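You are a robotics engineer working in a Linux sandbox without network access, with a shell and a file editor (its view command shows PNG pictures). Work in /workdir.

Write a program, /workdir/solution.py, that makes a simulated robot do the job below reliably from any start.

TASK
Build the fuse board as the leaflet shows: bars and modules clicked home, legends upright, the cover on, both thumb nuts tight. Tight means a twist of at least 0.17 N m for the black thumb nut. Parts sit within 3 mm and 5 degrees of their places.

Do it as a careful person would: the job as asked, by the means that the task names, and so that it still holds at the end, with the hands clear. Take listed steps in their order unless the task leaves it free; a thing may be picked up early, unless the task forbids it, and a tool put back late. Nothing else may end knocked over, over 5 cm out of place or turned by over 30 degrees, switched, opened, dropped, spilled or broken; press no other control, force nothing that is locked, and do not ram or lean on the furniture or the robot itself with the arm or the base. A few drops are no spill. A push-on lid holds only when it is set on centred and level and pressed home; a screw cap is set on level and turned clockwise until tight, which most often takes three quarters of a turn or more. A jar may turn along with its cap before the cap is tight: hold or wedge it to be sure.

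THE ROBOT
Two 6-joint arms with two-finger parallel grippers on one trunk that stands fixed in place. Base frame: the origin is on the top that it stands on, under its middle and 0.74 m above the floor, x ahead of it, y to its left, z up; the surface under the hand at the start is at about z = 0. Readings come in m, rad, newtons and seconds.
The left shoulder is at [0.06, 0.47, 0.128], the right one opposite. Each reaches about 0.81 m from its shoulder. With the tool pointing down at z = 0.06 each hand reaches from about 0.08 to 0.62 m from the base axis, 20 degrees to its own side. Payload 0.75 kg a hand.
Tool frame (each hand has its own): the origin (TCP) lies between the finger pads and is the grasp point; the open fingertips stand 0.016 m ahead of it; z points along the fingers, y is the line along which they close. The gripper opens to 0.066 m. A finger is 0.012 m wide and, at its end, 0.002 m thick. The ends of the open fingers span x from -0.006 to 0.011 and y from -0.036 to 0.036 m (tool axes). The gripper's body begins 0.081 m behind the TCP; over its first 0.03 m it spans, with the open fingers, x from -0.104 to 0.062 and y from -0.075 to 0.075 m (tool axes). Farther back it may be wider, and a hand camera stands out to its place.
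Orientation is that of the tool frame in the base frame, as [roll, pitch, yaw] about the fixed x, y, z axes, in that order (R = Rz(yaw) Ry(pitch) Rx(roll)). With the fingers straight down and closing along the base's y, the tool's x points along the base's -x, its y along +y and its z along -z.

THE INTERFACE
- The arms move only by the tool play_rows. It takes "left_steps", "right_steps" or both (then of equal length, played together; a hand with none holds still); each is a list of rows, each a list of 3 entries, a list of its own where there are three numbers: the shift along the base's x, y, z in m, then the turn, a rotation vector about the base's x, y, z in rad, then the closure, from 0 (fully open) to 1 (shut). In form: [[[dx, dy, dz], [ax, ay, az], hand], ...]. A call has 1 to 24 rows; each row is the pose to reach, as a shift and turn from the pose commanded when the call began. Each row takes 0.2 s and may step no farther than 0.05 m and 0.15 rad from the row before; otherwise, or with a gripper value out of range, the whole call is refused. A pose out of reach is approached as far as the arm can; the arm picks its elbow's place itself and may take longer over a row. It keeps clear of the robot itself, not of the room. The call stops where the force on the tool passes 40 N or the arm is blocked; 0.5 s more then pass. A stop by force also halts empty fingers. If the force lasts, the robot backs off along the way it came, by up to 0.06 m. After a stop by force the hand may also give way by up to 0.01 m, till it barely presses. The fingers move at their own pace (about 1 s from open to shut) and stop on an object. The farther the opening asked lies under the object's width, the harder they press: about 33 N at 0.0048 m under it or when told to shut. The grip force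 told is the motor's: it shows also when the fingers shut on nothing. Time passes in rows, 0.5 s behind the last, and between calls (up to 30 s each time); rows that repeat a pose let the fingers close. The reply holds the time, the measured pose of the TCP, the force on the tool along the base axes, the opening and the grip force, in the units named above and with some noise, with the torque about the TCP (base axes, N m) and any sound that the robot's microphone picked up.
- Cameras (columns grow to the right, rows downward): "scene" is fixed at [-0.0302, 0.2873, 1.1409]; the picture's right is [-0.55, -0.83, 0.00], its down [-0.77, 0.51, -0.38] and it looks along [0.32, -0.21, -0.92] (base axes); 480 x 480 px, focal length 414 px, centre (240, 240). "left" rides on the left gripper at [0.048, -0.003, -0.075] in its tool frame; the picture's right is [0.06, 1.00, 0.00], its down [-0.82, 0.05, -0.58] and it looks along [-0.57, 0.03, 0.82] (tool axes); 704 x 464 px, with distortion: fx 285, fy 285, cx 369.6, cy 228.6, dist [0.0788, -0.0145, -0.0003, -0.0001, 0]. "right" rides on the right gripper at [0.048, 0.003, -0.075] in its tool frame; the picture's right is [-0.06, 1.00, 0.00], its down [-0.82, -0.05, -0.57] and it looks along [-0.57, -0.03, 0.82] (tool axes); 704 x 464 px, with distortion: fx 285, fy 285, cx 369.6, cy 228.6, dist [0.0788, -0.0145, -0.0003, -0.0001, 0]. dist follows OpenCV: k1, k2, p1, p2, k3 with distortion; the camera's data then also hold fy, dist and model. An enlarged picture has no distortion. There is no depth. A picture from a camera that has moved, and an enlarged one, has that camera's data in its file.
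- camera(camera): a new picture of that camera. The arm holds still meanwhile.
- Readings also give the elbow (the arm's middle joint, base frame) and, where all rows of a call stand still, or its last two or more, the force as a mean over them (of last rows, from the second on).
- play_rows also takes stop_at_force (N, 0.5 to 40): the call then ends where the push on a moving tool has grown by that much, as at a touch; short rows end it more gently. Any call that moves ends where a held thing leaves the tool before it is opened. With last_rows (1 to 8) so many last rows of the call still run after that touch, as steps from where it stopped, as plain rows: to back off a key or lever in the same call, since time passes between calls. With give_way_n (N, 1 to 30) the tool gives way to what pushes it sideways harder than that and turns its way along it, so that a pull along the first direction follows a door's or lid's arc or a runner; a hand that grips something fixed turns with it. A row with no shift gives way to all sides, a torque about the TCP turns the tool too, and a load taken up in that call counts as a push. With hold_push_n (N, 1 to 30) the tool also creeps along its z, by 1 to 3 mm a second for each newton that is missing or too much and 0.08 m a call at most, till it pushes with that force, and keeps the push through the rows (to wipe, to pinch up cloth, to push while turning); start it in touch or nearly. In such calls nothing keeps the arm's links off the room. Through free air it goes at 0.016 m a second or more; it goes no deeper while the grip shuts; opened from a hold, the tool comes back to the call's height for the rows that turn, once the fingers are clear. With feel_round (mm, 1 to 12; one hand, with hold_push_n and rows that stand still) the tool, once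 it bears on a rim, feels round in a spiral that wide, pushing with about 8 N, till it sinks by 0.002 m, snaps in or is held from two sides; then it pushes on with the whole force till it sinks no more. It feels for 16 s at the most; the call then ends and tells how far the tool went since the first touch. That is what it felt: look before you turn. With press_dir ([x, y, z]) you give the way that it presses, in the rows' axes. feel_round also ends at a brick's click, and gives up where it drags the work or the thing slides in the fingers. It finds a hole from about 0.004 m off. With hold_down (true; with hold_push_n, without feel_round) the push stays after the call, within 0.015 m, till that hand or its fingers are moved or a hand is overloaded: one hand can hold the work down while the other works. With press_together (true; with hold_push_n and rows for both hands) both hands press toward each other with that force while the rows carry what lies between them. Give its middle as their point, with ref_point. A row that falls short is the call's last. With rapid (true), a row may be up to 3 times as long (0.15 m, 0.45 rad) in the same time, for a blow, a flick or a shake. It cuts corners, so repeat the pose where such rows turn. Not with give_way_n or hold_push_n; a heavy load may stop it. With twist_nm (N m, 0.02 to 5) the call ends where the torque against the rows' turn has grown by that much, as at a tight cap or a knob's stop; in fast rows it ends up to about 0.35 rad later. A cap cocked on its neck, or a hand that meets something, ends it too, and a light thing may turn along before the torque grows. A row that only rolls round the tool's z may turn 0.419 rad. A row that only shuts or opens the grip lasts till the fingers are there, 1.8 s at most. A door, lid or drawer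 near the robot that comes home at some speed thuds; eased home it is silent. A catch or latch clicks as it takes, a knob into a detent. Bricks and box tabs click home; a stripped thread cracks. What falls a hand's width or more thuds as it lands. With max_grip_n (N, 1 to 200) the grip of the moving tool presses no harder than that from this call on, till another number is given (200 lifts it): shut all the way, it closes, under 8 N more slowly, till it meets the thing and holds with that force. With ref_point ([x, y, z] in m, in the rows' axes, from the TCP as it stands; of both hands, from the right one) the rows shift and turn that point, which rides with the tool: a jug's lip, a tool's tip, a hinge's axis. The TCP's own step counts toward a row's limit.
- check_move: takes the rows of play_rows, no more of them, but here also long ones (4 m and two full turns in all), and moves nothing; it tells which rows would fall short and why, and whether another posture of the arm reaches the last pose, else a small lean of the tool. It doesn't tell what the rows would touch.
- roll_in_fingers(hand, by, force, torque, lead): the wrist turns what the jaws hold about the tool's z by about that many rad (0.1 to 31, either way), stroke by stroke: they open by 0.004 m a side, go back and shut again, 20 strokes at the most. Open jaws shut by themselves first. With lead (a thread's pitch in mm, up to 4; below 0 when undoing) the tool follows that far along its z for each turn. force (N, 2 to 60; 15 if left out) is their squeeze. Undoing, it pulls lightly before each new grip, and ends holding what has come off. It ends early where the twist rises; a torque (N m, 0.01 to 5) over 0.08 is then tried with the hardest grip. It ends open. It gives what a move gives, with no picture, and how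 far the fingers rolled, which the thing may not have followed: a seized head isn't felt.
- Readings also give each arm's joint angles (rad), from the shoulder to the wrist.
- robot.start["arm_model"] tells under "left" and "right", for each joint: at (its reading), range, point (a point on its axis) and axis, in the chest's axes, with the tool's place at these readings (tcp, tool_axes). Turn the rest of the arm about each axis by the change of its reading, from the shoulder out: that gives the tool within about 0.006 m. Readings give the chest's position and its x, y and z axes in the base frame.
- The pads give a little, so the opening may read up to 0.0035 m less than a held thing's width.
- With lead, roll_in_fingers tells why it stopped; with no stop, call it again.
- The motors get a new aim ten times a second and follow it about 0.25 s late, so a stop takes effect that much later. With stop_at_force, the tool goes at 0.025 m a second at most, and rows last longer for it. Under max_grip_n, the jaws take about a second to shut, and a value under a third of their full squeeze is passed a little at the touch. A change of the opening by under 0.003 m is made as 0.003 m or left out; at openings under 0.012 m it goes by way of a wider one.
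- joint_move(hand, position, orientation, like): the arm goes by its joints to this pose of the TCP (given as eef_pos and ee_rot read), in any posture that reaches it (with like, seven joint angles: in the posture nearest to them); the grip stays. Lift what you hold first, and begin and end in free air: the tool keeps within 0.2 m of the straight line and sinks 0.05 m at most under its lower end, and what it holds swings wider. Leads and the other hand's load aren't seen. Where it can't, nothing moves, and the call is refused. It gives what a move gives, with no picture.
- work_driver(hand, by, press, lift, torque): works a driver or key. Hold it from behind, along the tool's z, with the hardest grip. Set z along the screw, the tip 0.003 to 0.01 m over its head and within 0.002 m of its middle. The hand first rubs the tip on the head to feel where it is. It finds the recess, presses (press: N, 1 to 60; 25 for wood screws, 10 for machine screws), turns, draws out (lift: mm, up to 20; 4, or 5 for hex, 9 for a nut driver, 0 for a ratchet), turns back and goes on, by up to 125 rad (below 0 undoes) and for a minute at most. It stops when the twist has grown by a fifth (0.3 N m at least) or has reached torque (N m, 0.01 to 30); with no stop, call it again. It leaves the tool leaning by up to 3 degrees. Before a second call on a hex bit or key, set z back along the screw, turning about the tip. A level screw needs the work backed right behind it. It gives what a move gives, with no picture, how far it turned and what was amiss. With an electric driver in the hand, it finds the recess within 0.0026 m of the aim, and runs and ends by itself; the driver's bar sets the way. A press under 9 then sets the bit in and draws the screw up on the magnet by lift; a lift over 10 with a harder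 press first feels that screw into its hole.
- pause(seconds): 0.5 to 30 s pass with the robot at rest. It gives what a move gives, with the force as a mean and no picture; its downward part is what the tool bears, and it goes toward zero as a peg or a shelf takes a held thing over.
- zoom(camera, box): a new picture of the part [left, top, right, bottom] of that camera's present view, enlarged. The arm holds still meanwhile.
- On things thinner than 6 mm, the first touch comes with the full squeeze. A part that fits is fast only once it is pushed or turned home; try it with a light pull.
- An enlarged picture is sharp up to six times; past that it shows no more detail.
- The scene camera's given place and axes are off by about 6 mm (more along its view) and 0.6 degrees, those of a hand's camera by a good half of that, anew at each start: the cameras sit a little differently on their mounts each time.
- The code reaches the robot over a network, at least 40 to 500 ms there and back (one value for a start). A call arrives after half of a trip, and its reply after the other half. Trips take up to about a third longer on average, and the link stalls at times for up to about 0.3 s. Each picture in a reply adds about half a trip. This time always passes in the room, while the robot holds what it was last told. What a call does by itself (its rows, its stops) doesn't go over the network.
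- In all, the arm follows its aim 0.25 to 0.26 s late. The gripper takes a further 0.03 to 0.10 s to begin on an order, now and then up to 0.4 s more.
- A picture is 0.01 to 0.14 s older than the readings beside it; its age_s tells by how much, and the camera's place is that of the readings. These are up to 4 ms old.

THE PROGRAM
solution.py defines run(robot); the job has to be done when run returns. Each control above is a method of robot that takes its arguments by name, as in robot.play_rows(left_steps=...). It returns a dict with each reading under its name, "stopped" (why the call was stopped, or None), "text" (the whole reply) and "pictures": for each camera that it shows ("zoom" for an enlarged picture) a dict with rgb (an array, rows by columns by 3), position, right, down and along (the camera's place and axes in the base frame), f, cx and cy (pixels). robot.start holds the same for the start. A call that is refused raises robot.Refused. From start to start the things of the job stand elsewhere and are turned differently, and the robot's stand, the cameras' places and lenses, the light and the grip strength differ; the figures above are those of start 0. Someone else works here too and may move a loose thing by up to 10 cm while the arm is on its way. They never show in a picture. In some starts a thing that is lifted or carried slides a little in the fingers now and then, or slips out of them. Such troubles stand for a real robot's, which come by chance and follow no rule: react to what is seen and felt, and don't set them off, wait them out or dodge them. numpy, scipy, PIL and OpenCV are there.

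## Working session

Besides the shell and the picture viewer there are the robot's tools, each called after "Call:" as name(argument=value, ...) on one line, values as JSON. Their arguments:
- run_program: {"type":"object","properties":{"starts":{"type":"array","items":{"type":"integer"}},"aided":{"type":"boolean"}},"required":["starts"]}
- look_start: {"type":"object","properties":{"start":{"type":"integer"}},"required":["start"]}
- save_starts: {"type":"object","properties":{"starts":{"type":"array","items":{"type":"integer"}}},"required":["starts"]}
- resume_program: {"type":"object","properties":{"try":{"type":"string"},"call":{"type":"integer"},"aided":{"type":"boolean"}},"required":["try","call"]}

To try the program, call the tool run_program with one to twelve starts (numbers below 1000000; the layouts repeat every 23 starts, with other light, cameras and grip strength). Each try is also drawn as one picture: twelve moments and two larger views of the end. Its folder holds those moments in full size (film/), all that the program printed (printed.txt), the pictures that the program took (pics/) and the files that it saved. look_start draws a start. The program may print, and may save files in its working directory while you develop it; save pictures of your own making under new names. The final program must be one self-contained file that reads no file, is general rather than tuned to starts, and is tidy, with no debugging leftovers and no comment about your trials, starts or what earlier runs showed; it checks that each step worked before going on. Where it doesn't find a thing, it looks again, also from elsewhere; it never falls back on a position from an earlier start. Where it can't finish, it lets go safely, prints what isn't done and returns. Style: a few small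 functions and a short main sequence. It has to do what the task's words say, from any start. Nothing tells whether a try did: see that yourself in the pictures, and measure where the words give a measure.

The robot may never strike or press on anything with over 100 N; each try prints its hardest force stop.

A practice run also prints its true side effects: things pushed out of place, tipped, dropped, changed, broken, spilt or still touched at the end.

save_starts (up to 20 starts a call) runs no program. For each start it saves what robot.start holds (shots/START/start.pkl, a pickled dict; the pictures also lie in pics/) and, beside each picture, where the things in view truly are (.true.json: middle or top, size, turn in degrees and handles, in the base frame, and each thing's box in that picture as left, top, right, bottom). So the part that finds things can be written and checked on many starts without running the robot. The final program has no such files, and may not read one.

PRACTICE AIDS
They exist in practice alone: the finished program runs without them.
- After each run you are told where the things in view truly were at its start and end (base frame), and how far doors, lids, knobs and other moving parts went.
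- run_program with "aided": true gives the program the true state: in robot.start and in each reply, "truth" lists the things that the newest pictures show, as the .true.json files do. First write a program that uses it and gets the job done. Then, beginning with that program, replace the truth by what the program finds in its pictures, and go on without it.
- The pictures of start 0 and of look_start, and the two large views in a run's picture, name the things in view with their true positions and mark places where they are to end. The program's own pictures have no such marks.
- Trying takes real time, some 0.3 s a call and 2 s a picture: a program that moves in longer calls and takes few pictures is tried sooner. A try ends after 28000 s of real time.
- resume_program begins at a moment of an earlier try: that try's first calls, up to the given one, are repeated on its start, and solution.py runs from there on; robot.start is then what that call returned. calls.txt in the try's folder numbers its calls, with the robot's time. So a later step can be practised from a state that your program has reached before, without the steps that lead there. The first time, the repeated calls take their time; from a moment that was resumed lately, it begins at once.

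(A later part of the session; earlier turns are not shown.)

```bash
cd /workdir && cat src/h_look.py; cat x_dev.py x_main1.py
```

```text
# ---------------------------------------------------------------- looking

SIGHT_LINE = rot(-Y * 13 * DEG)


def snap(arm, points=None):
    """An enlarged picture of the points, or of all the space before the fingers; its pose is in the tool frame."""
    size = np.array(arm.eye.free.shape[::-1])
    uv = np.array([[150, 0], [590, 0]]) if points is None else arm.eye.pixels(apply(inv(arm.tool() @ arm.mount), points))
    low, high = uv.min(0).clip(0, size), uv.max(0).clip(0, size)
    half = size / 2 * np.clip(max((high - low + 40) / size), .3, .98)
    middle = np.clip((low + high) / 2, half, size - half)
    view = View(arm.robot.zoom(camera=arm.side, box=np.r_[middle - half, middle + half].astype(int).tolist())["pictures"]["zoom"])
    view.T = arm.mount
    return view


def place_view(bench, arm, view):
    """Gives the view its pose on the bench, and masks the robot in it."""
    other, view.T = bench.other(arm), arm.tool() @ arm.mount
    robot = [(fingers(round(arm.opening / MM), 1.2), arm.tool()), *hand(other.tool(), other.opening),
             *limbs(other, other.q), *trunk(arm)]
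    view.hide(apply(inv(view.T) @ T, corners) for shape, T in robot for corners in shape.corners)
    return view


def calibrate(bench, arm, view):
    """Corrects the view's pose, and the arm's errors, by the box and what is seated in it; gives the share matched."""
    doubt, built, T = arm.expect(), bench.assembly(), arm.tool()
    others = bench.things()[len(built):] + [thing for a in bench.arms for thing in load(a, a.tool())]
    if outline(place_view(bench, arm, view), built, others)[5].sum() < 800:
        return 0
    found, doubt, share = fit([view], built, others, T, doubt)
    LOG("cal", arm.side, share, gap(found, T) / U)
    if share > .3:
        arm.learn(T @ inv(found) @ T, doubt)
        view.T = arm.tool() @ arm.mount
    return share


def look(bench, arm, points=None):
    view = snap(arm, points)
    calibrate(bench, arm, view)
    return view


def viewpoint(bench, arm, point, distance, slant=(0, 0), rolls=range(-180, 180, 20)):
    """Joint readings at which the camera sees the point from this far, slanted from above as near as it can be."""
    found, toward = [], (arm.shoulder[:3, 3] - point) * [1, 1, 0]
    for lean, roll in itertools.product((0, .15, .3, .5, .8), rolls):
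        back = np.r_[slant, 1] + lean * toward / np.linalg.norm(toward)
        back /= np.linalg.norm(back)
        R = rot(np.cross(Z, back) / np.sinc(np.arccos(back[2]) / np.pi)) @ rot(Z * roll * DEG) @ rot(Y * np.pi) @ SIGHT_LINE.T
        q = arm.solve(pose(point + distance * back - R @ arm.mount[:3, 3], R))
        if q is not None:
            found.append((6 * lean + abs(q - arm.q).max(), q))
    for _, q in sorted(found, key=lambda f: f[0]):
        if clearance(body(arm, q), bench.things()) > .019 and own_room(arm, q, arm.opening) > .012:
            return q
    raise Setback(f"the {arm.side} arm finds no place to look from")


def look_from(bench, arm, *where):
    travel(bench, arm, viewpoint(bench, arm, *where))
    return snap(arm)


def find_camera(bench, arm):
    """Finds how the camera sits on the hand by the open fingertips: they are what stays dark from view to view."""
    rolls = np.sign(arm.shoulder[1, 3]) * np.array([[30], [-30], [-90], [-150]]) + [-20, 0, 20]
    views = [look_from(bench, arm, bench.rng.normal([.3, .03, 0], [.02, .02, 0]), .28, (0, 0), some) for some in rolls]
    views[0].image = np.max([view.image for view in views], axis=0)
    fits = [fit(views[:1], [(FINGERTIPS, T)], [(BACKDROP, T)], T, spread(2.5, .5))
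            for T in map(pose, MM * np.array(lattice(*[(-6, 0, 6)] * 3)))]
    T, _, share = max(fits, key=itemgetter(2))
    LOG("mount", share, T[:3, 3] / MM, turn_of(T) / DEG)
    if share < .41:
        raise Setback(f"the {arm.side} camera does not show the fingertips well")
    arm.mount = inv(T) @ arm.mount


def align(bench, arm, point):
    """Seeks the box about this point, and calibrates the arm against it. Tells whether that held up."""
    arm.forget()
    view, side = look_from(bench, arm, point, .38, (0, 0), (-15, 0, 15)), np.sign(arm.shoulder[1, 3])
    boxes = [part.T for part in discover([place_view(bench, arm, view)], [], [BOX_KIND, COVER_KIND]) if part.kind is BOX_KIND]
    if not boxes:
        return False
    if bench.box is None:
        bench.box = pose([*boxes[0][:2, 3], MAT_TOP], rot(Z * np.arctan2(*boxes[0][1::-1, 0])))
    arm.learn(bench.box @ inv(boxes[0]) @ arm.tool(), spread(2, .5))
    calibrate(bench, arm, view)
    for slant, roll in (((-.3, .3 * side), -90), ((.1, .3 * side), -150), ((-.4, 0), 30)):
        view = look_from(bench, arm, bench.box[:3, 3], .24, slant, side * roll + np.array([-20, 0, 20]))
        if calibrate(bench, arm, view) < .38:
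            return False
        SHOW("align", view, bench)
    return True


def find_box(bench):
    """Calibrates both arms against the box, and centres the bench's frame on the robot."""
    for arm in bench.arms:
        park(bench, bench.other(arm))
        find_camera(bench, arm)
        for x, y in ((.32, .03), (.3, -.06), (.3, .12), (.25, 0), (.38, 0)):
            if arm is bench.arms[0]:
                bench.box = None
            if align(bench, arm, np.array([x, y, 0])):
                break
        else:
            raise Setback("the box is not found")
        if arm is bench.arms[0]:
            arm.error[16], height = 0, arm.error[16]
            bench.box = inv(arm.frames(arm.q, arm.error)[0]) @ bench.box
            arm.error[14:18] = 0, 0, height, 0


def search(bench, views):
    """Adds the missing parts that these views show."""
    missing = [kind for kind in KINDS for _ in range(len(kind.seats) - sum(part.kind is kind for part in bench.parts))]
    found = discover(views, bench.things(), missing)
    bench.parts += found
    SHOW("search", views, bench)
    return found


def survey(bench):
    """Looks over the whole bench for the missing parts, from other sides each time."""
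    views, slant = [], bench.rng.uniform([-.25, -.2], [.1, .2]) * bool(bench.parts)
    for arm in bench.arms[::-1]:
        park(bench, bench.other(arm))
        for x, y in ((.47, .1), (.32, .12), (.17, .14), (.17, .33), (.32, .38), (.47, .38)):
            views.append(look_from(bench, arm, np.array([x, y * np.sign(arm.shoulder[1, 3]), .02]), .36, slant, (-15, 0, 15)))
            calibrate(bench, arm, views[-1])
    search(bench, views)


def nearest_arm(bench, point):
    arm = bench.arms[int(point[1] < 0)]
    park(bench, bench.other(arm))
    return arm


def search_about(bench, point):
    """Looks from three sides for the missing parts near a point."""
    arm, views = nearest_arm(bench, point), []
    for slant in [(-.3, 0), (.1, .3), (.1, -.3)] + bench.rng.uniform(-.1, .1, (3, 2)):
        views.append(look_from(bench, arm, point, .3, slant))
        calibrate(bench, arm, views[-1])
    for part in search(bench, views):
        part.sure = True


def locate(bench, kind, seat):
    """The loose part of this kind at the seat, else the leftmost.

    One that is missing is sought where it was last, then all over, and then with all loose parts told apart anew.
    """
    if bench.lost_at is not None:
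        point, bench.lost_at = bench.lost_at, None
        search_about(bench, point)
    for attempt in range(4):
        parts = [part for part in bench.loose() if part.kind is kind]
        if parts:
            return max(parts, key=lambda part: part.T[1, 3] + (apart(part.T, seat)[0] < .04))
        if attempt == 2:
            bench.parts = [part for part in bench.parts if part.seated or part.kind is COVER_KIND]
        if attempt < 3:
            survey(bench)
    raise Setback(f"no {kind.name} is to be seen")


def lose(bench, part):
    bench.parts.remove(part)
    bench.lost_at = apply(part.T, part.kind.shape.middle) * [1, 1, 0] + .02 * Z


def measure(views, part, others):
    """The part's pose in these views, if it is about where it should be; else None."""
    sights, found = [Sight(view, others, [(part.kind.shape, part.T)]) for view in views], []
    for doubt in (1, 3):
        T, share = confirm(sights, part.kind, part.T, others, doubt)
        right = likeness(sights, part.kind, T[None], 2000)[1][0]
        SHOW("part", views[0], [(part.kind.shape, T)], others, part.kind.name, share, right, gap(part.T, T) / U)
        found += [(share * right / doubt ** .15, T)] * int(share > .2 and right > .25 or share > .38 and right > .1)
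        if share > .4 and right > .6:
            break
    return max(found, key=first, default=(0, None))[1]


def see_part(bench, arm, part, *earlier_views):
    """Measures a part that lies before the hand, or that the other hand offers. Gives the view."""
    shape, giver, before = part.kind.shape, bench.other(arm), part.T
    view = look(bench, arm, apply(part.T, shape.middle) + block(-1, 1, -1, 1, 0, 0) * (shape.radius + .01))
    T = measure([view, *earlier_views], part, bench.things(part))
    if giver.held is part:
        part.T = before if T is None else T
        giver.grip = inv(part.T) @ before @ giver.grip
    elif T is None:
        lose(bench, part)
        raise Setback(f"the {part.kind.name} is not where it was")
    else:
        T, ray = levelled(shape, T), normalised(apply(T, shape.middle) - view.T[:3, 3])
        height = clearance([(shape, T)], bench.floors())
        part.T = shifted(T, ray * height / 2) if abs(height) < .004 else T
    if apart(before, part.T)[1] > 25 * DEG:
        raise Setback(f"the {part.kind.name} lies otherwise than it seemed")
    return view


def see_aslant(bench, arm, part, axis, *earlier_views):
    """Measures a part from above and from the side: along this level axis, from the end that is nearer to the arm."""
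    shape, side = part.kind.shape, axis * np.sign(axis @ (arm.shoulder - part.T)[:3, 3])
    travel(bench, arm, viewpoint(bench, arm, apply(part.T, shape.middle), .14 + 2 * shape.radius, .9 * side[:2]))
    see_part(bench, arm, part, *earlier_views)


def see_load(bench, arm):
    """Measures where the hand is, and how its part lies in it."""
    part, shape, found = arm.held, arm.held.kind.shape, []
    view = look(bench, arm, apply(arm.tool() @ inv(arm.grip), shape.frame) if shape is COVER else None)
    for doubt in (1, 4):
        cov = spread([1.5 * doubt, .4 * doubt, 1.5 * doubt], [1, 2.5 * doubt, 1], arm.tool())
        T, share = fit_part([view], shape, arm.tool() @ inv(arm.grip), bench.things(), cov)
        SHOW("load", view, [(shape, T), *bench.assembly()], bench.things()[len(bench.assembly()):], part.kind.name, share, gap(inv(arm.grip), inv(arm.tool()) @ T) / U)
        found.append((share / doubt ** .1, T))
        if share > .45:
            break
    share, T = max(found, key=first)
    if share > .15:
        arm.grip = inv(T) @ arm.tool()
    part.T = arm.tool() @ inv(arm.grip)


import os, time, pickle, traceback
U = np.repeat([MM, DEG], 3)
DEV = dict(n=0, t0=time.time(), t=0, calls=0, log=open("log.txt", "w", buffering=1))
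def _f(a):
    if isinstance(a, np.ndarray): return "[" + " ".join(_f(x) for x in a.ravel()) + "]"
    if isinstance(a, (float, np.floating)): return ("%.2f" if abs(a) < 1 else "%.1f") % a
    return str(a)
def LOG(*a): DEV["log"].write("%5.0f c%d %s\n" % (DEV["t"], DEV["calls"], " ".join(_f(x) for x in a)))
def FOUND(name, T, share, gain, right):
    if name.startswith("=>"): LOG(name, T[:3, 3] / MM, T[2, :3], share, gain * 1e6, right)
def CALL(arm, control, arguments):
    r = arm.reply; DEV["t"] = r["t"]; DEV["calls"] += 1
    rest = " | ".join(l for l in r["text"].split("\n") if not l.startswith(("left_", "right_", "chest", "t:", "left joints", "right joints", "heard", "stops so far", "stopped in")) and l.strip())
    if r["stopped"] or r.get("heard") or rest: LOG("REPLY", control, r["stopped"], r.get("heard", ""), rest[:260])
def _draw(v, things, others):
    a = np.ascontiguousarray(np.clip(255 * (v.rgb / 255.) ** .7, 0, 255).astype(np.uint8))
    P, uv, n, L, *_ = outline(v, things, others, 9999); t = np.c_[n[:, 1], -n[:, 0]] * np.minimum(L, 30)[:, None] * .2
    for p, q in zip(uv - t, uv + t): cv2.line(a, tuple(np.int32(p * 16)), tuple(np.int32(q * 16)), (255, 0, 255), 1, cv2.LINE_AA, 4)
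    return a
def SHOW(tag, views, things, *rest):
    others = []
    if isinstance(things, Bench): th = things.things(); things, others = th[:-3], th[-3:]
    else: others, rest = rest[0], rest[1:]
    for v in views if isinstance(views, list) else [views]:
        DEV["n"] += 1; a = _draw(v, things, others)
        cv2.putText(a, "%d %s" % (DEV["n"], tag), (5, 20), 0, .6, (255, 255, 0), 2)
        cv2.imwrite("s%03d.jpg" % DEV["n"], a[..., ::-1])
        names = {id(s): k for k, s in SHAPES.items()}
        pickle.dump(dict(tag=tag, png=cv2.imencode(".png", v.rgb)[1], f=v.f, centre=v.centre, T=v.T, free=np.packbits(v.free), shape=v.free.shape,
                         things=[(names.get(id(s)), T) for s, T in things], others=[(names.get(id(s)), T) for s, T in others]), open("s%03d.pkl" % DEV["n"], "wb"))
    LOG("#%d" % DEV["n"], tag, *rest)
SHAPES = dict(box=BOX, mat=MAT, table=TABLE, leaflet=LEAFLET, **{k.name: k.shape for k in KINDS})
MOVES = []
_play, _learn = Arm.play, Arm.learn
def play(self, aims, **options):
    d = dict(side=self.side, q0=self.q.copy(), aim0=self.aim.copy(), aims=np.array(aims), held=self.held and self.held.kind.name, way=self.way.copy(), t0=self.reply["t"])
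    out = _play(self, aims, **options)
    d.update(q=self.q.copy(), t=self.reply["t"], force=self.force.copy(), c=DEV["calls"], bias=self.bias.copy()); MOVES.append(d)
    return out
def learn(self, T, doubt):
    MOVES.append(dict(side=self.side, seen=inv(DEV["bench"].box) @ T, doubt=doubt, q=self.q.copy(), aim=self.aim.copy(), way=self.way.copy(), c=DEV["calls"], held=self.held and self.held.kind.name))
    _learn(self, T, doubt)
Arm.play, Arm.learn = play, learn
def save_state(bench, step):
    arms = [{k: v if k != "eye" else dict(f=v.f, centre=v.centre, free=np.zeros(v.free.shape, bool), T=v.T) for k, v in a.__dict__.items() if k not in ("robot", "reply", "held")} for a in bench.arms]
    pickle.dump(dict(box=bench.box, parts=[(p.kind.name, p.T, p.seated) for p in bench.parts], arms=arms, step=step, t=DEV["t"]), open("st%02d.pkl" % step, "wb"))
STEPS = [(kind, seat) for kind in KINDS for seat in kind.seats]
def restore(robot):
    import glob
    for f in sorted(glob.glob("/workdir/runs/*/st[0-9][0-9].pkl"))[::-1]:
        d = pickle.load(open(f, "rb"))
        if abs(d["t"] - robot.start["t"]) < 15 and all(abs(np.delete(robot.start[a["side"] + "_joint angles"], 2) * a["signs"] - a["q"]).max() < .01 for a in d["arms"]):
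            bench = Bench.__new__(Bench); bench.rng = np.random.default_rng(1); bench.box, bench.lost_at, bench.arms, bench.parts, bench.whim = d["box"], None, [], [], 0
            for a in d["arms"]:
                arm = Arm.__new__(Arm); arm.__dict__.update(a); arm.robot, arm.held, arm.synced = robot, None, False; arm.read(robot.start); bench.arms.append(arm)
                arm.eye = View.__new__(View); arm.eye.__dict__.update(a["eye"])
            for n, T, s in d["parts"]:
                bench.parts.append(Part([k for k in KINDS if k.name == n][0], T)); bench.parts[-1].seated = s
            LOG("restored", f)
            return bench, d["step"]
def run(robot):
    done = ""
    try:
        if robot.start["t"] > 1:
            bench, step0 = restore(robot); DEV['bench'] = bench
        else:
            bench, step0 = Bench(robot), 0; DEV['bench'] = bench
            find_box(bench)
            LOG("box", bench.box[:3, 3] / MM, turn_of(bench.box) / DEG)
            survey(bench)
            pickle.dump(dict(box=bench.box, parts=[(p.kind.name, p.T) for p in bench.parts], arms=[(a.error, a.mount, a.q) for a in bench.arms]), open("state.pkl", "wb"))
        for step, (kind, seat) in enumerate(STEPS):
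            if step < step0 or step not in TODO: continue
            save_state(bench, step)
            LOG("=====", step, kind.name, round(time.time() - DEV["t0"]))
            try:
                if step == 7: persist(bench, stage_nuts, tries=4)
                persist(bench, mount, kind, bench.box @ seat, tries=TRIES)
                done += "+"
            except Setback as s:
                done += "-"; LOG("FAILED", s)
                persist(bench, clear_hands, tries=2)
                for p in bench.loose():
                    if p.kind is kind and apart(p.T, bench.box @ seat)[0] < .01: p.seated = True
        for arm in bench.arms: park(bench, arm)
    except Exception:
        LOG(traceback.format_exc()); print(traceback.format_exc().strip().split('\n')[-1][:100])
    pickle.dump(MOVES, open('moves.pkl', 'wb'))
    print(done, round(time.time() - DEV["t0"]))
TODO, TRIES = range(0, 20), 7
```

```bash
cd /workdir && cat src/g_find.py; cat lg.sh ed.py
```

```text
# ---------------------------------------------------------------- finding things

TOLERANCE = [.14, .04, .021] + np.linalg.norm(TINTS[:, 1:], axis=1, keepdims=True) * [0, .16, .13]
CELL = 4 * MM


class Part:
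    def __init__(self, kind, T):
        self.kind, self.T, self.seated, self.sure = kind, T, False, False


def misfit(tints, shade):
    """How far each tint is from each paint, in any light between full and its shade."""
    d = abs(tints[:, None] - np.float32(shade[:, None, None] / 2 * X + TINTS))
    d[..., 0] = np.maximum(d[..., 0] - .3 - abs(shade[:, None]) / 2, 0)
    return ((d / np.float32(TOLERANCE)) ** 2).sum(-1)


class Sight:
    """A view at half size, as evidence: what each pixel looks like, and how well the known things explain it."""

    def __init__(self, view, things, expected=()):
        self.view, self.free, self.pixel = view, view.free[:-1:2, ::2] > 0, view.T[2, 3] / view.f * 2
        self.size, self.free = np.array(self.free.shape[::-1]), self.free.ravel()
        uv = np.mgrid[:self.size[1], :self.size[0]][::-1].reshape(2, -1).T * 2 + .5
        image = cv2.resize(view.image[:2 * self.size[1]], self.size, interpolation=cv2.INTER_AREA)
        self.rays, tints = view.rays(uv), (np.log(image.reshape(-1, 3) - 6) @ TO_TINT).astype(np.float32)
        ground = view.T[:3, 3] + self.rays * (view.T[2, 3] - .02) / np.maximum(-self.rays[:, 2:], .01)
        self.on_bench = self.free & (abs(ground[:, :2] - [.34, .03]) < [.3, .54]).all(1)
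        self.far, self.paint, _ = cast(view.T[:3, 3], self.rays, things)
        far, paint, _ = cast(view.T[:3, 3], self.rays, expected)
        paint = np.where(far < self.far, paint, self.paint)
        tints -= self.white(tints, paint)
        self.match = 1 / (1 + (misfit(tints, self.shade(tints, paint)) / 5) ** 2)
        self.match[(image.min(2) > 225).ravel() & (image.max(2) > 262).ravel(), PAINT["white"]] = 1
        self.match[:, PAINT["unknown"]] = self.match[:, PAINT["mat"]:PAINT["wood"] + 1].max(1)
        self.add([])

    def hide_floor(self):
        """Leaves out the wide dark areas, which lie beyond the table's edge."""
        dark = (self.match[:, PAINT["black"]] - self.explained).clip(0) * self.free
        self.free = self.free & (self.blur(dark, .14) < .24 * self.blur(1. * self.free, .14))

    def add(self, things):
        far, paint, _ = cast(self.view.T[:3, 3], self.rays, things)
        self.paint, self.far = np.where(far < self.far, paint, self.paint), np.minimum(far, self.far)
        self.explained = self.match[np.arange(len(self.paint)), self.paint]

    def worth(self, shape, T):
        """The area that a thing at this pose would explain anew."""
        far, paint, _ = cast(self.view.T[:3, 3], self.rays, [(shape, T)])
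        cells = np.flatnonzero(self.free & (far < self.far + 3 * MM))
        return (self.match[cells, paint[cells]] - self.explained[cells]).sum()

    def hints(self, kind, size):
        """How much each pixel hints at the middle of an unknown patch of the kind's colour; wide patches count for less."""
        hint = (self.match[:, kind.key] - self.explained).clip(0) ** 2 * self.free
        middle, around = (self.blur(hint, k * size) for k in (1, 5))
        return self.on_bench * middle ** 3 * self.pixel ** 2 / (around + .01)

    def blur(self, values, size):
        return cv2.blur(values.reshape(self.size[::-1]), (int(size / self.pixel) + 1,) * 2).ravel()

    def shade(self, tints, paint):
        """How much darker than they should be the box, the mat and the table are around each pixel."""
        off = tints - TINTS[paint]
        weight = self.on_bench * (paint < 3) / (1 + ((off / TOLERANCE[paint])[:, 1:] ** 2).sum(1) / 4) ** 2
        return self.blur(weight * off[:, 0], .04) / (self.blur(weight, .04) + .03)

    def white(self, tints, paint):
        """The tint of white here: that which makes most of the view white, mat or wood, best where it should be."""
        some = np.random.default_rng(0).choice(len(tints), 500, p=(self.on_bench + 1e-6) / (self.on_bench + 1e-6).sum())
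        tints, paint = tints[some], paint[some]
        guesses = np.vstack([(tints[:120, None] - TINTS[:3]).reshape(-1, 3), [4.8, .1, .03]]).astype(np.float32)
        guesses = guesses[(abs(guesses[:, 1:] - [.1, .03]) < [.3, .08]).all(1)]
        d = (((tints - guesses[:, None])[:, :, None] - TINTS[:3]) ** 2 / (TOLERANCE[:3] + [.15, 0, 0]) ** 2).sum(-1)
        votes = (np.where(np.arange(3) == paint[:, None], 1, .5) / (1 + d / 2)).max(2).sum(1)
        return guesses[np.argsort(-votes)[:5]].mean(0)


def likeness(sights, kind, poses, count):
    """For each pose: the area that a part there would explain anew, and the share of it that has the right colour."""
    shape = kind.shape
    P, normals, paint, area = surface(shape, count)
    sums, classes = np.zeros((4, len(poses), 2)), np.c_[np.ones(len(P)), paint == kind.key].astype(np.float32)
    for sight in sights:
        view = sight.view
        T = (inv(view.T) @ poses).astype(np.float32)
        uv = view.pixels(T[:, :3, :3] @ shape.middle + T[:, :3, 3])
        margin = view.f * shape.radius / np.maximum(T[:, 2, 3:], .01)
        near = np.flatnonzero((abs(uv - sight.size) < sight.size + margin).all(1))
        C = (T[near, :3, :3] @ P.T.astype(np.float32) + T[near, :3, 3:]).transpose(0, 2, 1)
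        u, v = np.clip(view.pixels(C) / 2 + .25, 0, sight.size - 1).astype(int).transpose(2, 0, 1)
        cells, far = v * sight.size[0] + u, np.linalg.norm(C, axis=2)
        eyes = -np.einsum("nij,ni->nj", T[near, :3, :3], T[near, :3, 3])
        facing = np.maximum(eyes @ normals.T - (P * normals).sum(1), 0) / far
        shown = facing * (sight.free[cells] & (sight.far[cells] > far - 3 * MM))
        sums[:, near] += np.array([shown * sight.match[cells, paint], shown * sight.explained[cells], shown,
                                   shown / (facing.sum(1, keepdims=True) + 1e-9)]) @ classes
    match, explained, seen, views = sums
    right = match / (seen + 1e-6)
    return (match - explained)[:, 0] * area / (views[:, 0] + .7) * right[:, 1], right.min(1)


def height_map(things):
    """The height of the highest thing over each cell of the bench, with its walls drawn in by a cell."""
    xy, eye = np.mgrid[0:.7:CELL, -.7:.7:CELL].transpose(1, 2, 0), np.array([.35, 0, 60])
    rays = np.c_[xy.reshape(-1, 2), np.zeros(xy[..., 0].size)] - eye
    rays /= np.linalg.norm(rays, axis=1, keepdims=True)
    heights = (eye[2] + cast(eye, rays, things)[0] * rays[:, 2]).clip(0).reshape(xy.shape[:2])
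    return cv2.erode(heights, np.ones((2, 2)))


def grounded(poses, shape, heights):
    """The poses, raised or lowered till the shape rests on the height map."""
    P = (poses[:, :3, :3] @ surface(shape, 200)[0].T + poses[:, :3, 3:]).transpose(1, 0, 2)
    i, j = (np.clip((P[k] + .7 * k) / CELL + .5, 0, heights.shape[k] - 1).astype(int) for k in (0, 1))
    poses[:, 2, 3] += (heights[i, j] - P[2]).max(1)
    return poses


def guesses(sights, kind, rests, rng, count=8000):
    """Poses that lay the kind's telling colour on patches of that colour which nothing explains."""
    P, _, paint, _ = surface(kind.shape, 1000)
    P = P[paint == kind.key]
    hints = np.cumsum(np.concatenate([sight.hints(kind, 2 * np.median(P.std(0))) for sight in sights]))
    pixels = divmod(np.searchsorted(hints, rng.uniform(0, hints[-1], count)), len(sights[0].rays))
    eyes, rays = np.array([(sights[k].view.T[:3, 3], sights[k].rays[pixel]) for k, pixel in zip(*pixels)]).transpose(1, 0, 2)
    poses = np.tile(np.eye(4), (count, 1, 1))
    poses[:, :3, :3] = Rotation.from_rotvec(rng.uniform(0, 2 * np.pi, (count, 1)) * Z).as_matrix() @ rng.choice(rests, count)
    marks = P.mean(0) + (rng.choice(P, count) - P.mean(0)) * rng.random((count, 1))
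    marks = np.einsum("nij,nj->ni", poses[:, :3, :3], marks)
    z = MAT_TOP + marks[:, 2] - (poses[:, 2, :3] @ kind.shape.frame[::5].T).min(1)
    poses[:, :3, 3] = eyes + rays * ((z - eyes[:, 2]) / rays[:, 2].clip(max=-.2))[:, None] - marks
    return poses


def distinct(poses, scores, shape, most):
    """Indices of the best poses that differ from each other."""
    middles, scores, kept = poses[:, :3, :3] @ shape.middle + poses[:, :3, 3], scores.copy(), []
    while len(kept) < most and scores.max() > 0:
        k = scores.argmax()
        far = np.linalg.norm(middles - middles[k], axis=1) / shape.radius
        alike = abs((poses[:, :3, :3] * poses[k, :3, :3]).sum(1)).min(1) > .9
        scores *= np.where(far > 1, 1, np.where(alike & (far < .3), 0, .82))
        kept.append(k)
    return kept


def candidates(sights, kind, rests, heights, rng):
    """Likely poses of a kind, by colour alone: many guesses, the best of them bettered step by step."""
    shape, poses = kind.shape, guesses(sights, kind, rests, rng)
    poses = np.vstack([grounded(some, shape, heights) for some in np.split(poses, 8)])
    scores = np.concatenate([likeness(sights, kind, some, 200)[0] for some in np.split(poses, 8)])
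    for most, size in ((120, 1), (90, .8), (60, .6), (40, .4), (30, .3), (24, .2)):
        kept = distinct(poses, scores, shape, most)
        if not kept:
            return []
        poses = np.repeat(poses[kept], 1200 // most, axis=0)
        steps = rng.normal(0, size, (len(poses), 6)) * np.r_[[shape.radius / 7] * 3, .2, .2, .2]
        steps[(rng.random(len(poses)) < .7) | (shape.radius > .1), 3:5] = 0
        steps[::1200 // most] = 0
        middles = poses[:, :3, :3] @ shape.middle + poses[:, :3, 3]
        poses[:, :3, :3] = Rotation.from_rotvec(steps[:, 3:]).as_matrix() @ poses[:, :3, :3]
        poses[:, :3, 3] = middles + steps[:, :3] - poses[:, :3, :3] @ shape.middle
        scores = likeness(sights, kind, grounded(poses, shape, heights), 300)[0] * usual(kind, poses)
    return list(poses[distinct(poses, scores, shape, 8 + 4 * len(kind.seats))])


def usual(kind, poses):
    """Less than 1 for poses that lean, or that the kind does not like to rest in."""
    up = poses[..., 2, :3]
    return (1 - .4 * np.arccos(abs(up).max(-1).clip(0, 1))) * np.where((up @ np.array(kind.rests)[:, 2].T).max(-1) > .7, 1, .7)


def variants(kind):
    """Moves that leave a part looking much the same: half turns within its bounds, and slides along it."""
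    shape, axes = kind.shape, (0 * Z, Y, X, Z)[:4 if kind.folds == 1 else 2]
    turns = [pose(shape.middle, rot(axis * np.pi)) @ pose(-shape.middle) for axis in axes]
    return turns + [pose(way * .1 * X * (shape.high - shape.low)) for way in (-1, 1)]


def fit_part(views, shape, T, others, cov):
    """The pose of one thing by its edges, and the share of them that is matched."""
    middle = pose(apply(T, shape.middle))
    found, _, share = fit(views, [(shape, T)], others, middle, cov)
    return found @ inv(middle) @ T, share


def best_sights(sights, shape, T, most=3):
    """The sights that show the thing largest."""
    P = apply(T, shape.frame[::7])
    size = np.array([v.sees(v.project(P)).mean() ** 2 * v.f / np.linalg.norm(v.T[:3, 3] - P.mean(0))
                     for v in (sight.view for sight in sights)])
    return [sights[k] for k in np.argsort(-size)[:most] if size[k] > 0]


def right_way_up(view, T):
    """A grommet's pose, turned over if the view shows its grooved foot where its flat top should be, or the reverse."""
    rise = normalised(apply(inv(T), view.T[:3, 3]) - GROMMET.middle)[2]
    face = view.project(apply(T, np.array(lattice(range(-9, 10), np.arange(-4, 4.1, .25), [25 * (rise > 0)])) * MM))
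    plain = abs(rise) > .45 and view.sees(face).all() and np.ptp(face[:33], axis=0).max() > 8
    shades = np.median(view.colours(face.reshape(19, 33, 2)).mean(-1), axis=0)
    return T @ variants(KINDS[0])[1] if plain and (np.ptp(np.log(shades)) > .19) == (rise > 0) else T


def confirm(sights, kind, T, others, doubt=1):
    """Fits a guessed pose by its edges, and takes the variant of it that looks best; gives the share matched too."""
    sights, shape = best_sights(sights, kind.shape, T), kind.shape
    views, cov = [sight.view for sight in sights], doubt ** 2 * spread(2 + shape.radius / MM / 30, 6 / doubt ** .5)
    T, share = fit_part(views, shape, T, others, cov)
    if share > .2 and shape is GROMMET:
        return right_way_up(views[0], T), share
    for _ in range(2 * (share > .2)):
        poses = np.array([T @ move for move in variants(kind)])
        best = np.argmax([max(0, sum(sight.worth(shape, P) for sight in sights)) for P in poses] * usual(kind, poses))
        variant = fit_part(views, shape, poses[best], others, cov) if best else (T, 0)
        if variant[1] < .85 * share:
            break
        T, share = variant
    return T, share


def levelled(shape, T):
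    """The pose, made level if it nearly is."""
    up = np.round(T[2, :3])
    tilt = np.cross(T[:3, :3] @ up, Z)
    if np.linalg.norm(up) > 1 or np.linalg.norm(tilt) > 4 * DEG:
        return T
    return moved(T @ pose(shape.middle), np.r_[0, 0, 0, tilt]) @ pose(-shape.middle)


def choose(sights, pool, things, heights, wanted):
    """Takes from a pool of (kind, pose) those that hold up, the most deserving first."""
    queue = [[np.inf, kind, T, None] for kind, T in pool]
    while queue:
        entry = queue.pop(np.argmax([entry[0] for entry in queue]))
        merit, kind, T, share = entry
        gain, right = np.ravel(likeness(sights, kind, T[None], 2000))
        if kind not in wanted or right < .43 or gain < .05 * np.sort(kind.shape.high - kind.shape.low)[1:].prod():
            continue
        afloat = T[2, 3] - grounded(np.array([T]), kind.shape, heights)[0, 2, 3]
        now = gain * usual(kind, T) * (share or .6) ** 2 / (1 + (afloat / .01) ** 2)
        if now < .9 * merit:
            queue.append([now, kind, T, share])
        elif share is None:
            T, share = confirm(sights, kind, T, things)
            FOUND(kind.name, T, share, gain, right)
            queue += [[np.inf, kind, T, share]] * int(share * right > .16 or share > .25)
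        else:
            FOUND("=> " + kind.name, T, share, gain, right)
            wanted.remove(kind)
            things.append((kind.shape, T))
            for sight in sights:
                sight.add(things[-1:])
            yield Part(kind, levelled(kind.shape, T) if kind is not BOX_KIND else T)


def discover(views, things, wanted):
    """Looks in the views for these kinds (one entry a part), beside the known things. Gives the parts found."""
    sights, found, rng = [Sight(view, things) for view in views], [], np.random.default_rng(len(things))
    things, wanted = list(things), list(wanted)
    for sight in sights:
        sight.hide_floor()
    for turn, colours in enumerate(("white", "red yellow purple blue green orange", "shell grey black", None, None)):
        kinds = [kind for kind in dict.fromkeys(wanted) if not colours or kind.key in map(PAINT.get, colours.split())]
        heights, pool = height_map(things) if kinds else None, []
        for kind in kinds:
            rests = kind.rests + (ON_X + ON_Y + UPSIDE_DOWN) * int(turn == 4 and kind.shape.radius < .08)
            pool += [(kind, T) for T in candidates(sights, kind, rests, heights, rng)]
        found += choose(sights, pool, things, heights, wanted)
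    return found
#!/bin/bash
# lg.sh RUN START [from-regex] [exclude-regex]
d=$(ls -d /workdir/runs/$(printf %03d $1)_start$2); sed -n "/${3:-=====}/,\$p" $d/log.txt | grep -v "None  stops so far" | grep -v " cal \|REPLY.*eef_pos\|REPLY.*joints allow${4:+\\|$4}" | cut -c1-${W:-170}
def sub(f,a,b):
    s=open('/workdir/src/'+f).read(); assert s.count(a)==1,(f,s.count(a),a[:60]); open('/workdir/src/'+f,'w').write(s.replace(a,b))
def fun(f,name,new,indent=''):
    """replace a whole function"""
    import re
    s=open('/workdir/src/'+f).read()
    m=re.search(r'^'+indent+r'def '+name+r'\(.*?(?=^'+(indent+r'(?:def |@)|^' if indent else '')+r'(?:def |class |@|# ---|[A-Z_]+ ?[=,])|\Z)',s,re.S|re.M); assert m,name
    tail=m.group(0)[len(m.group(0).rstrip('\n')):]
    open('/workdir/src/'+f,'w').write(s[:m.start()]+(new.strip('\n')+tail if new else '')+s[m.end():])
```

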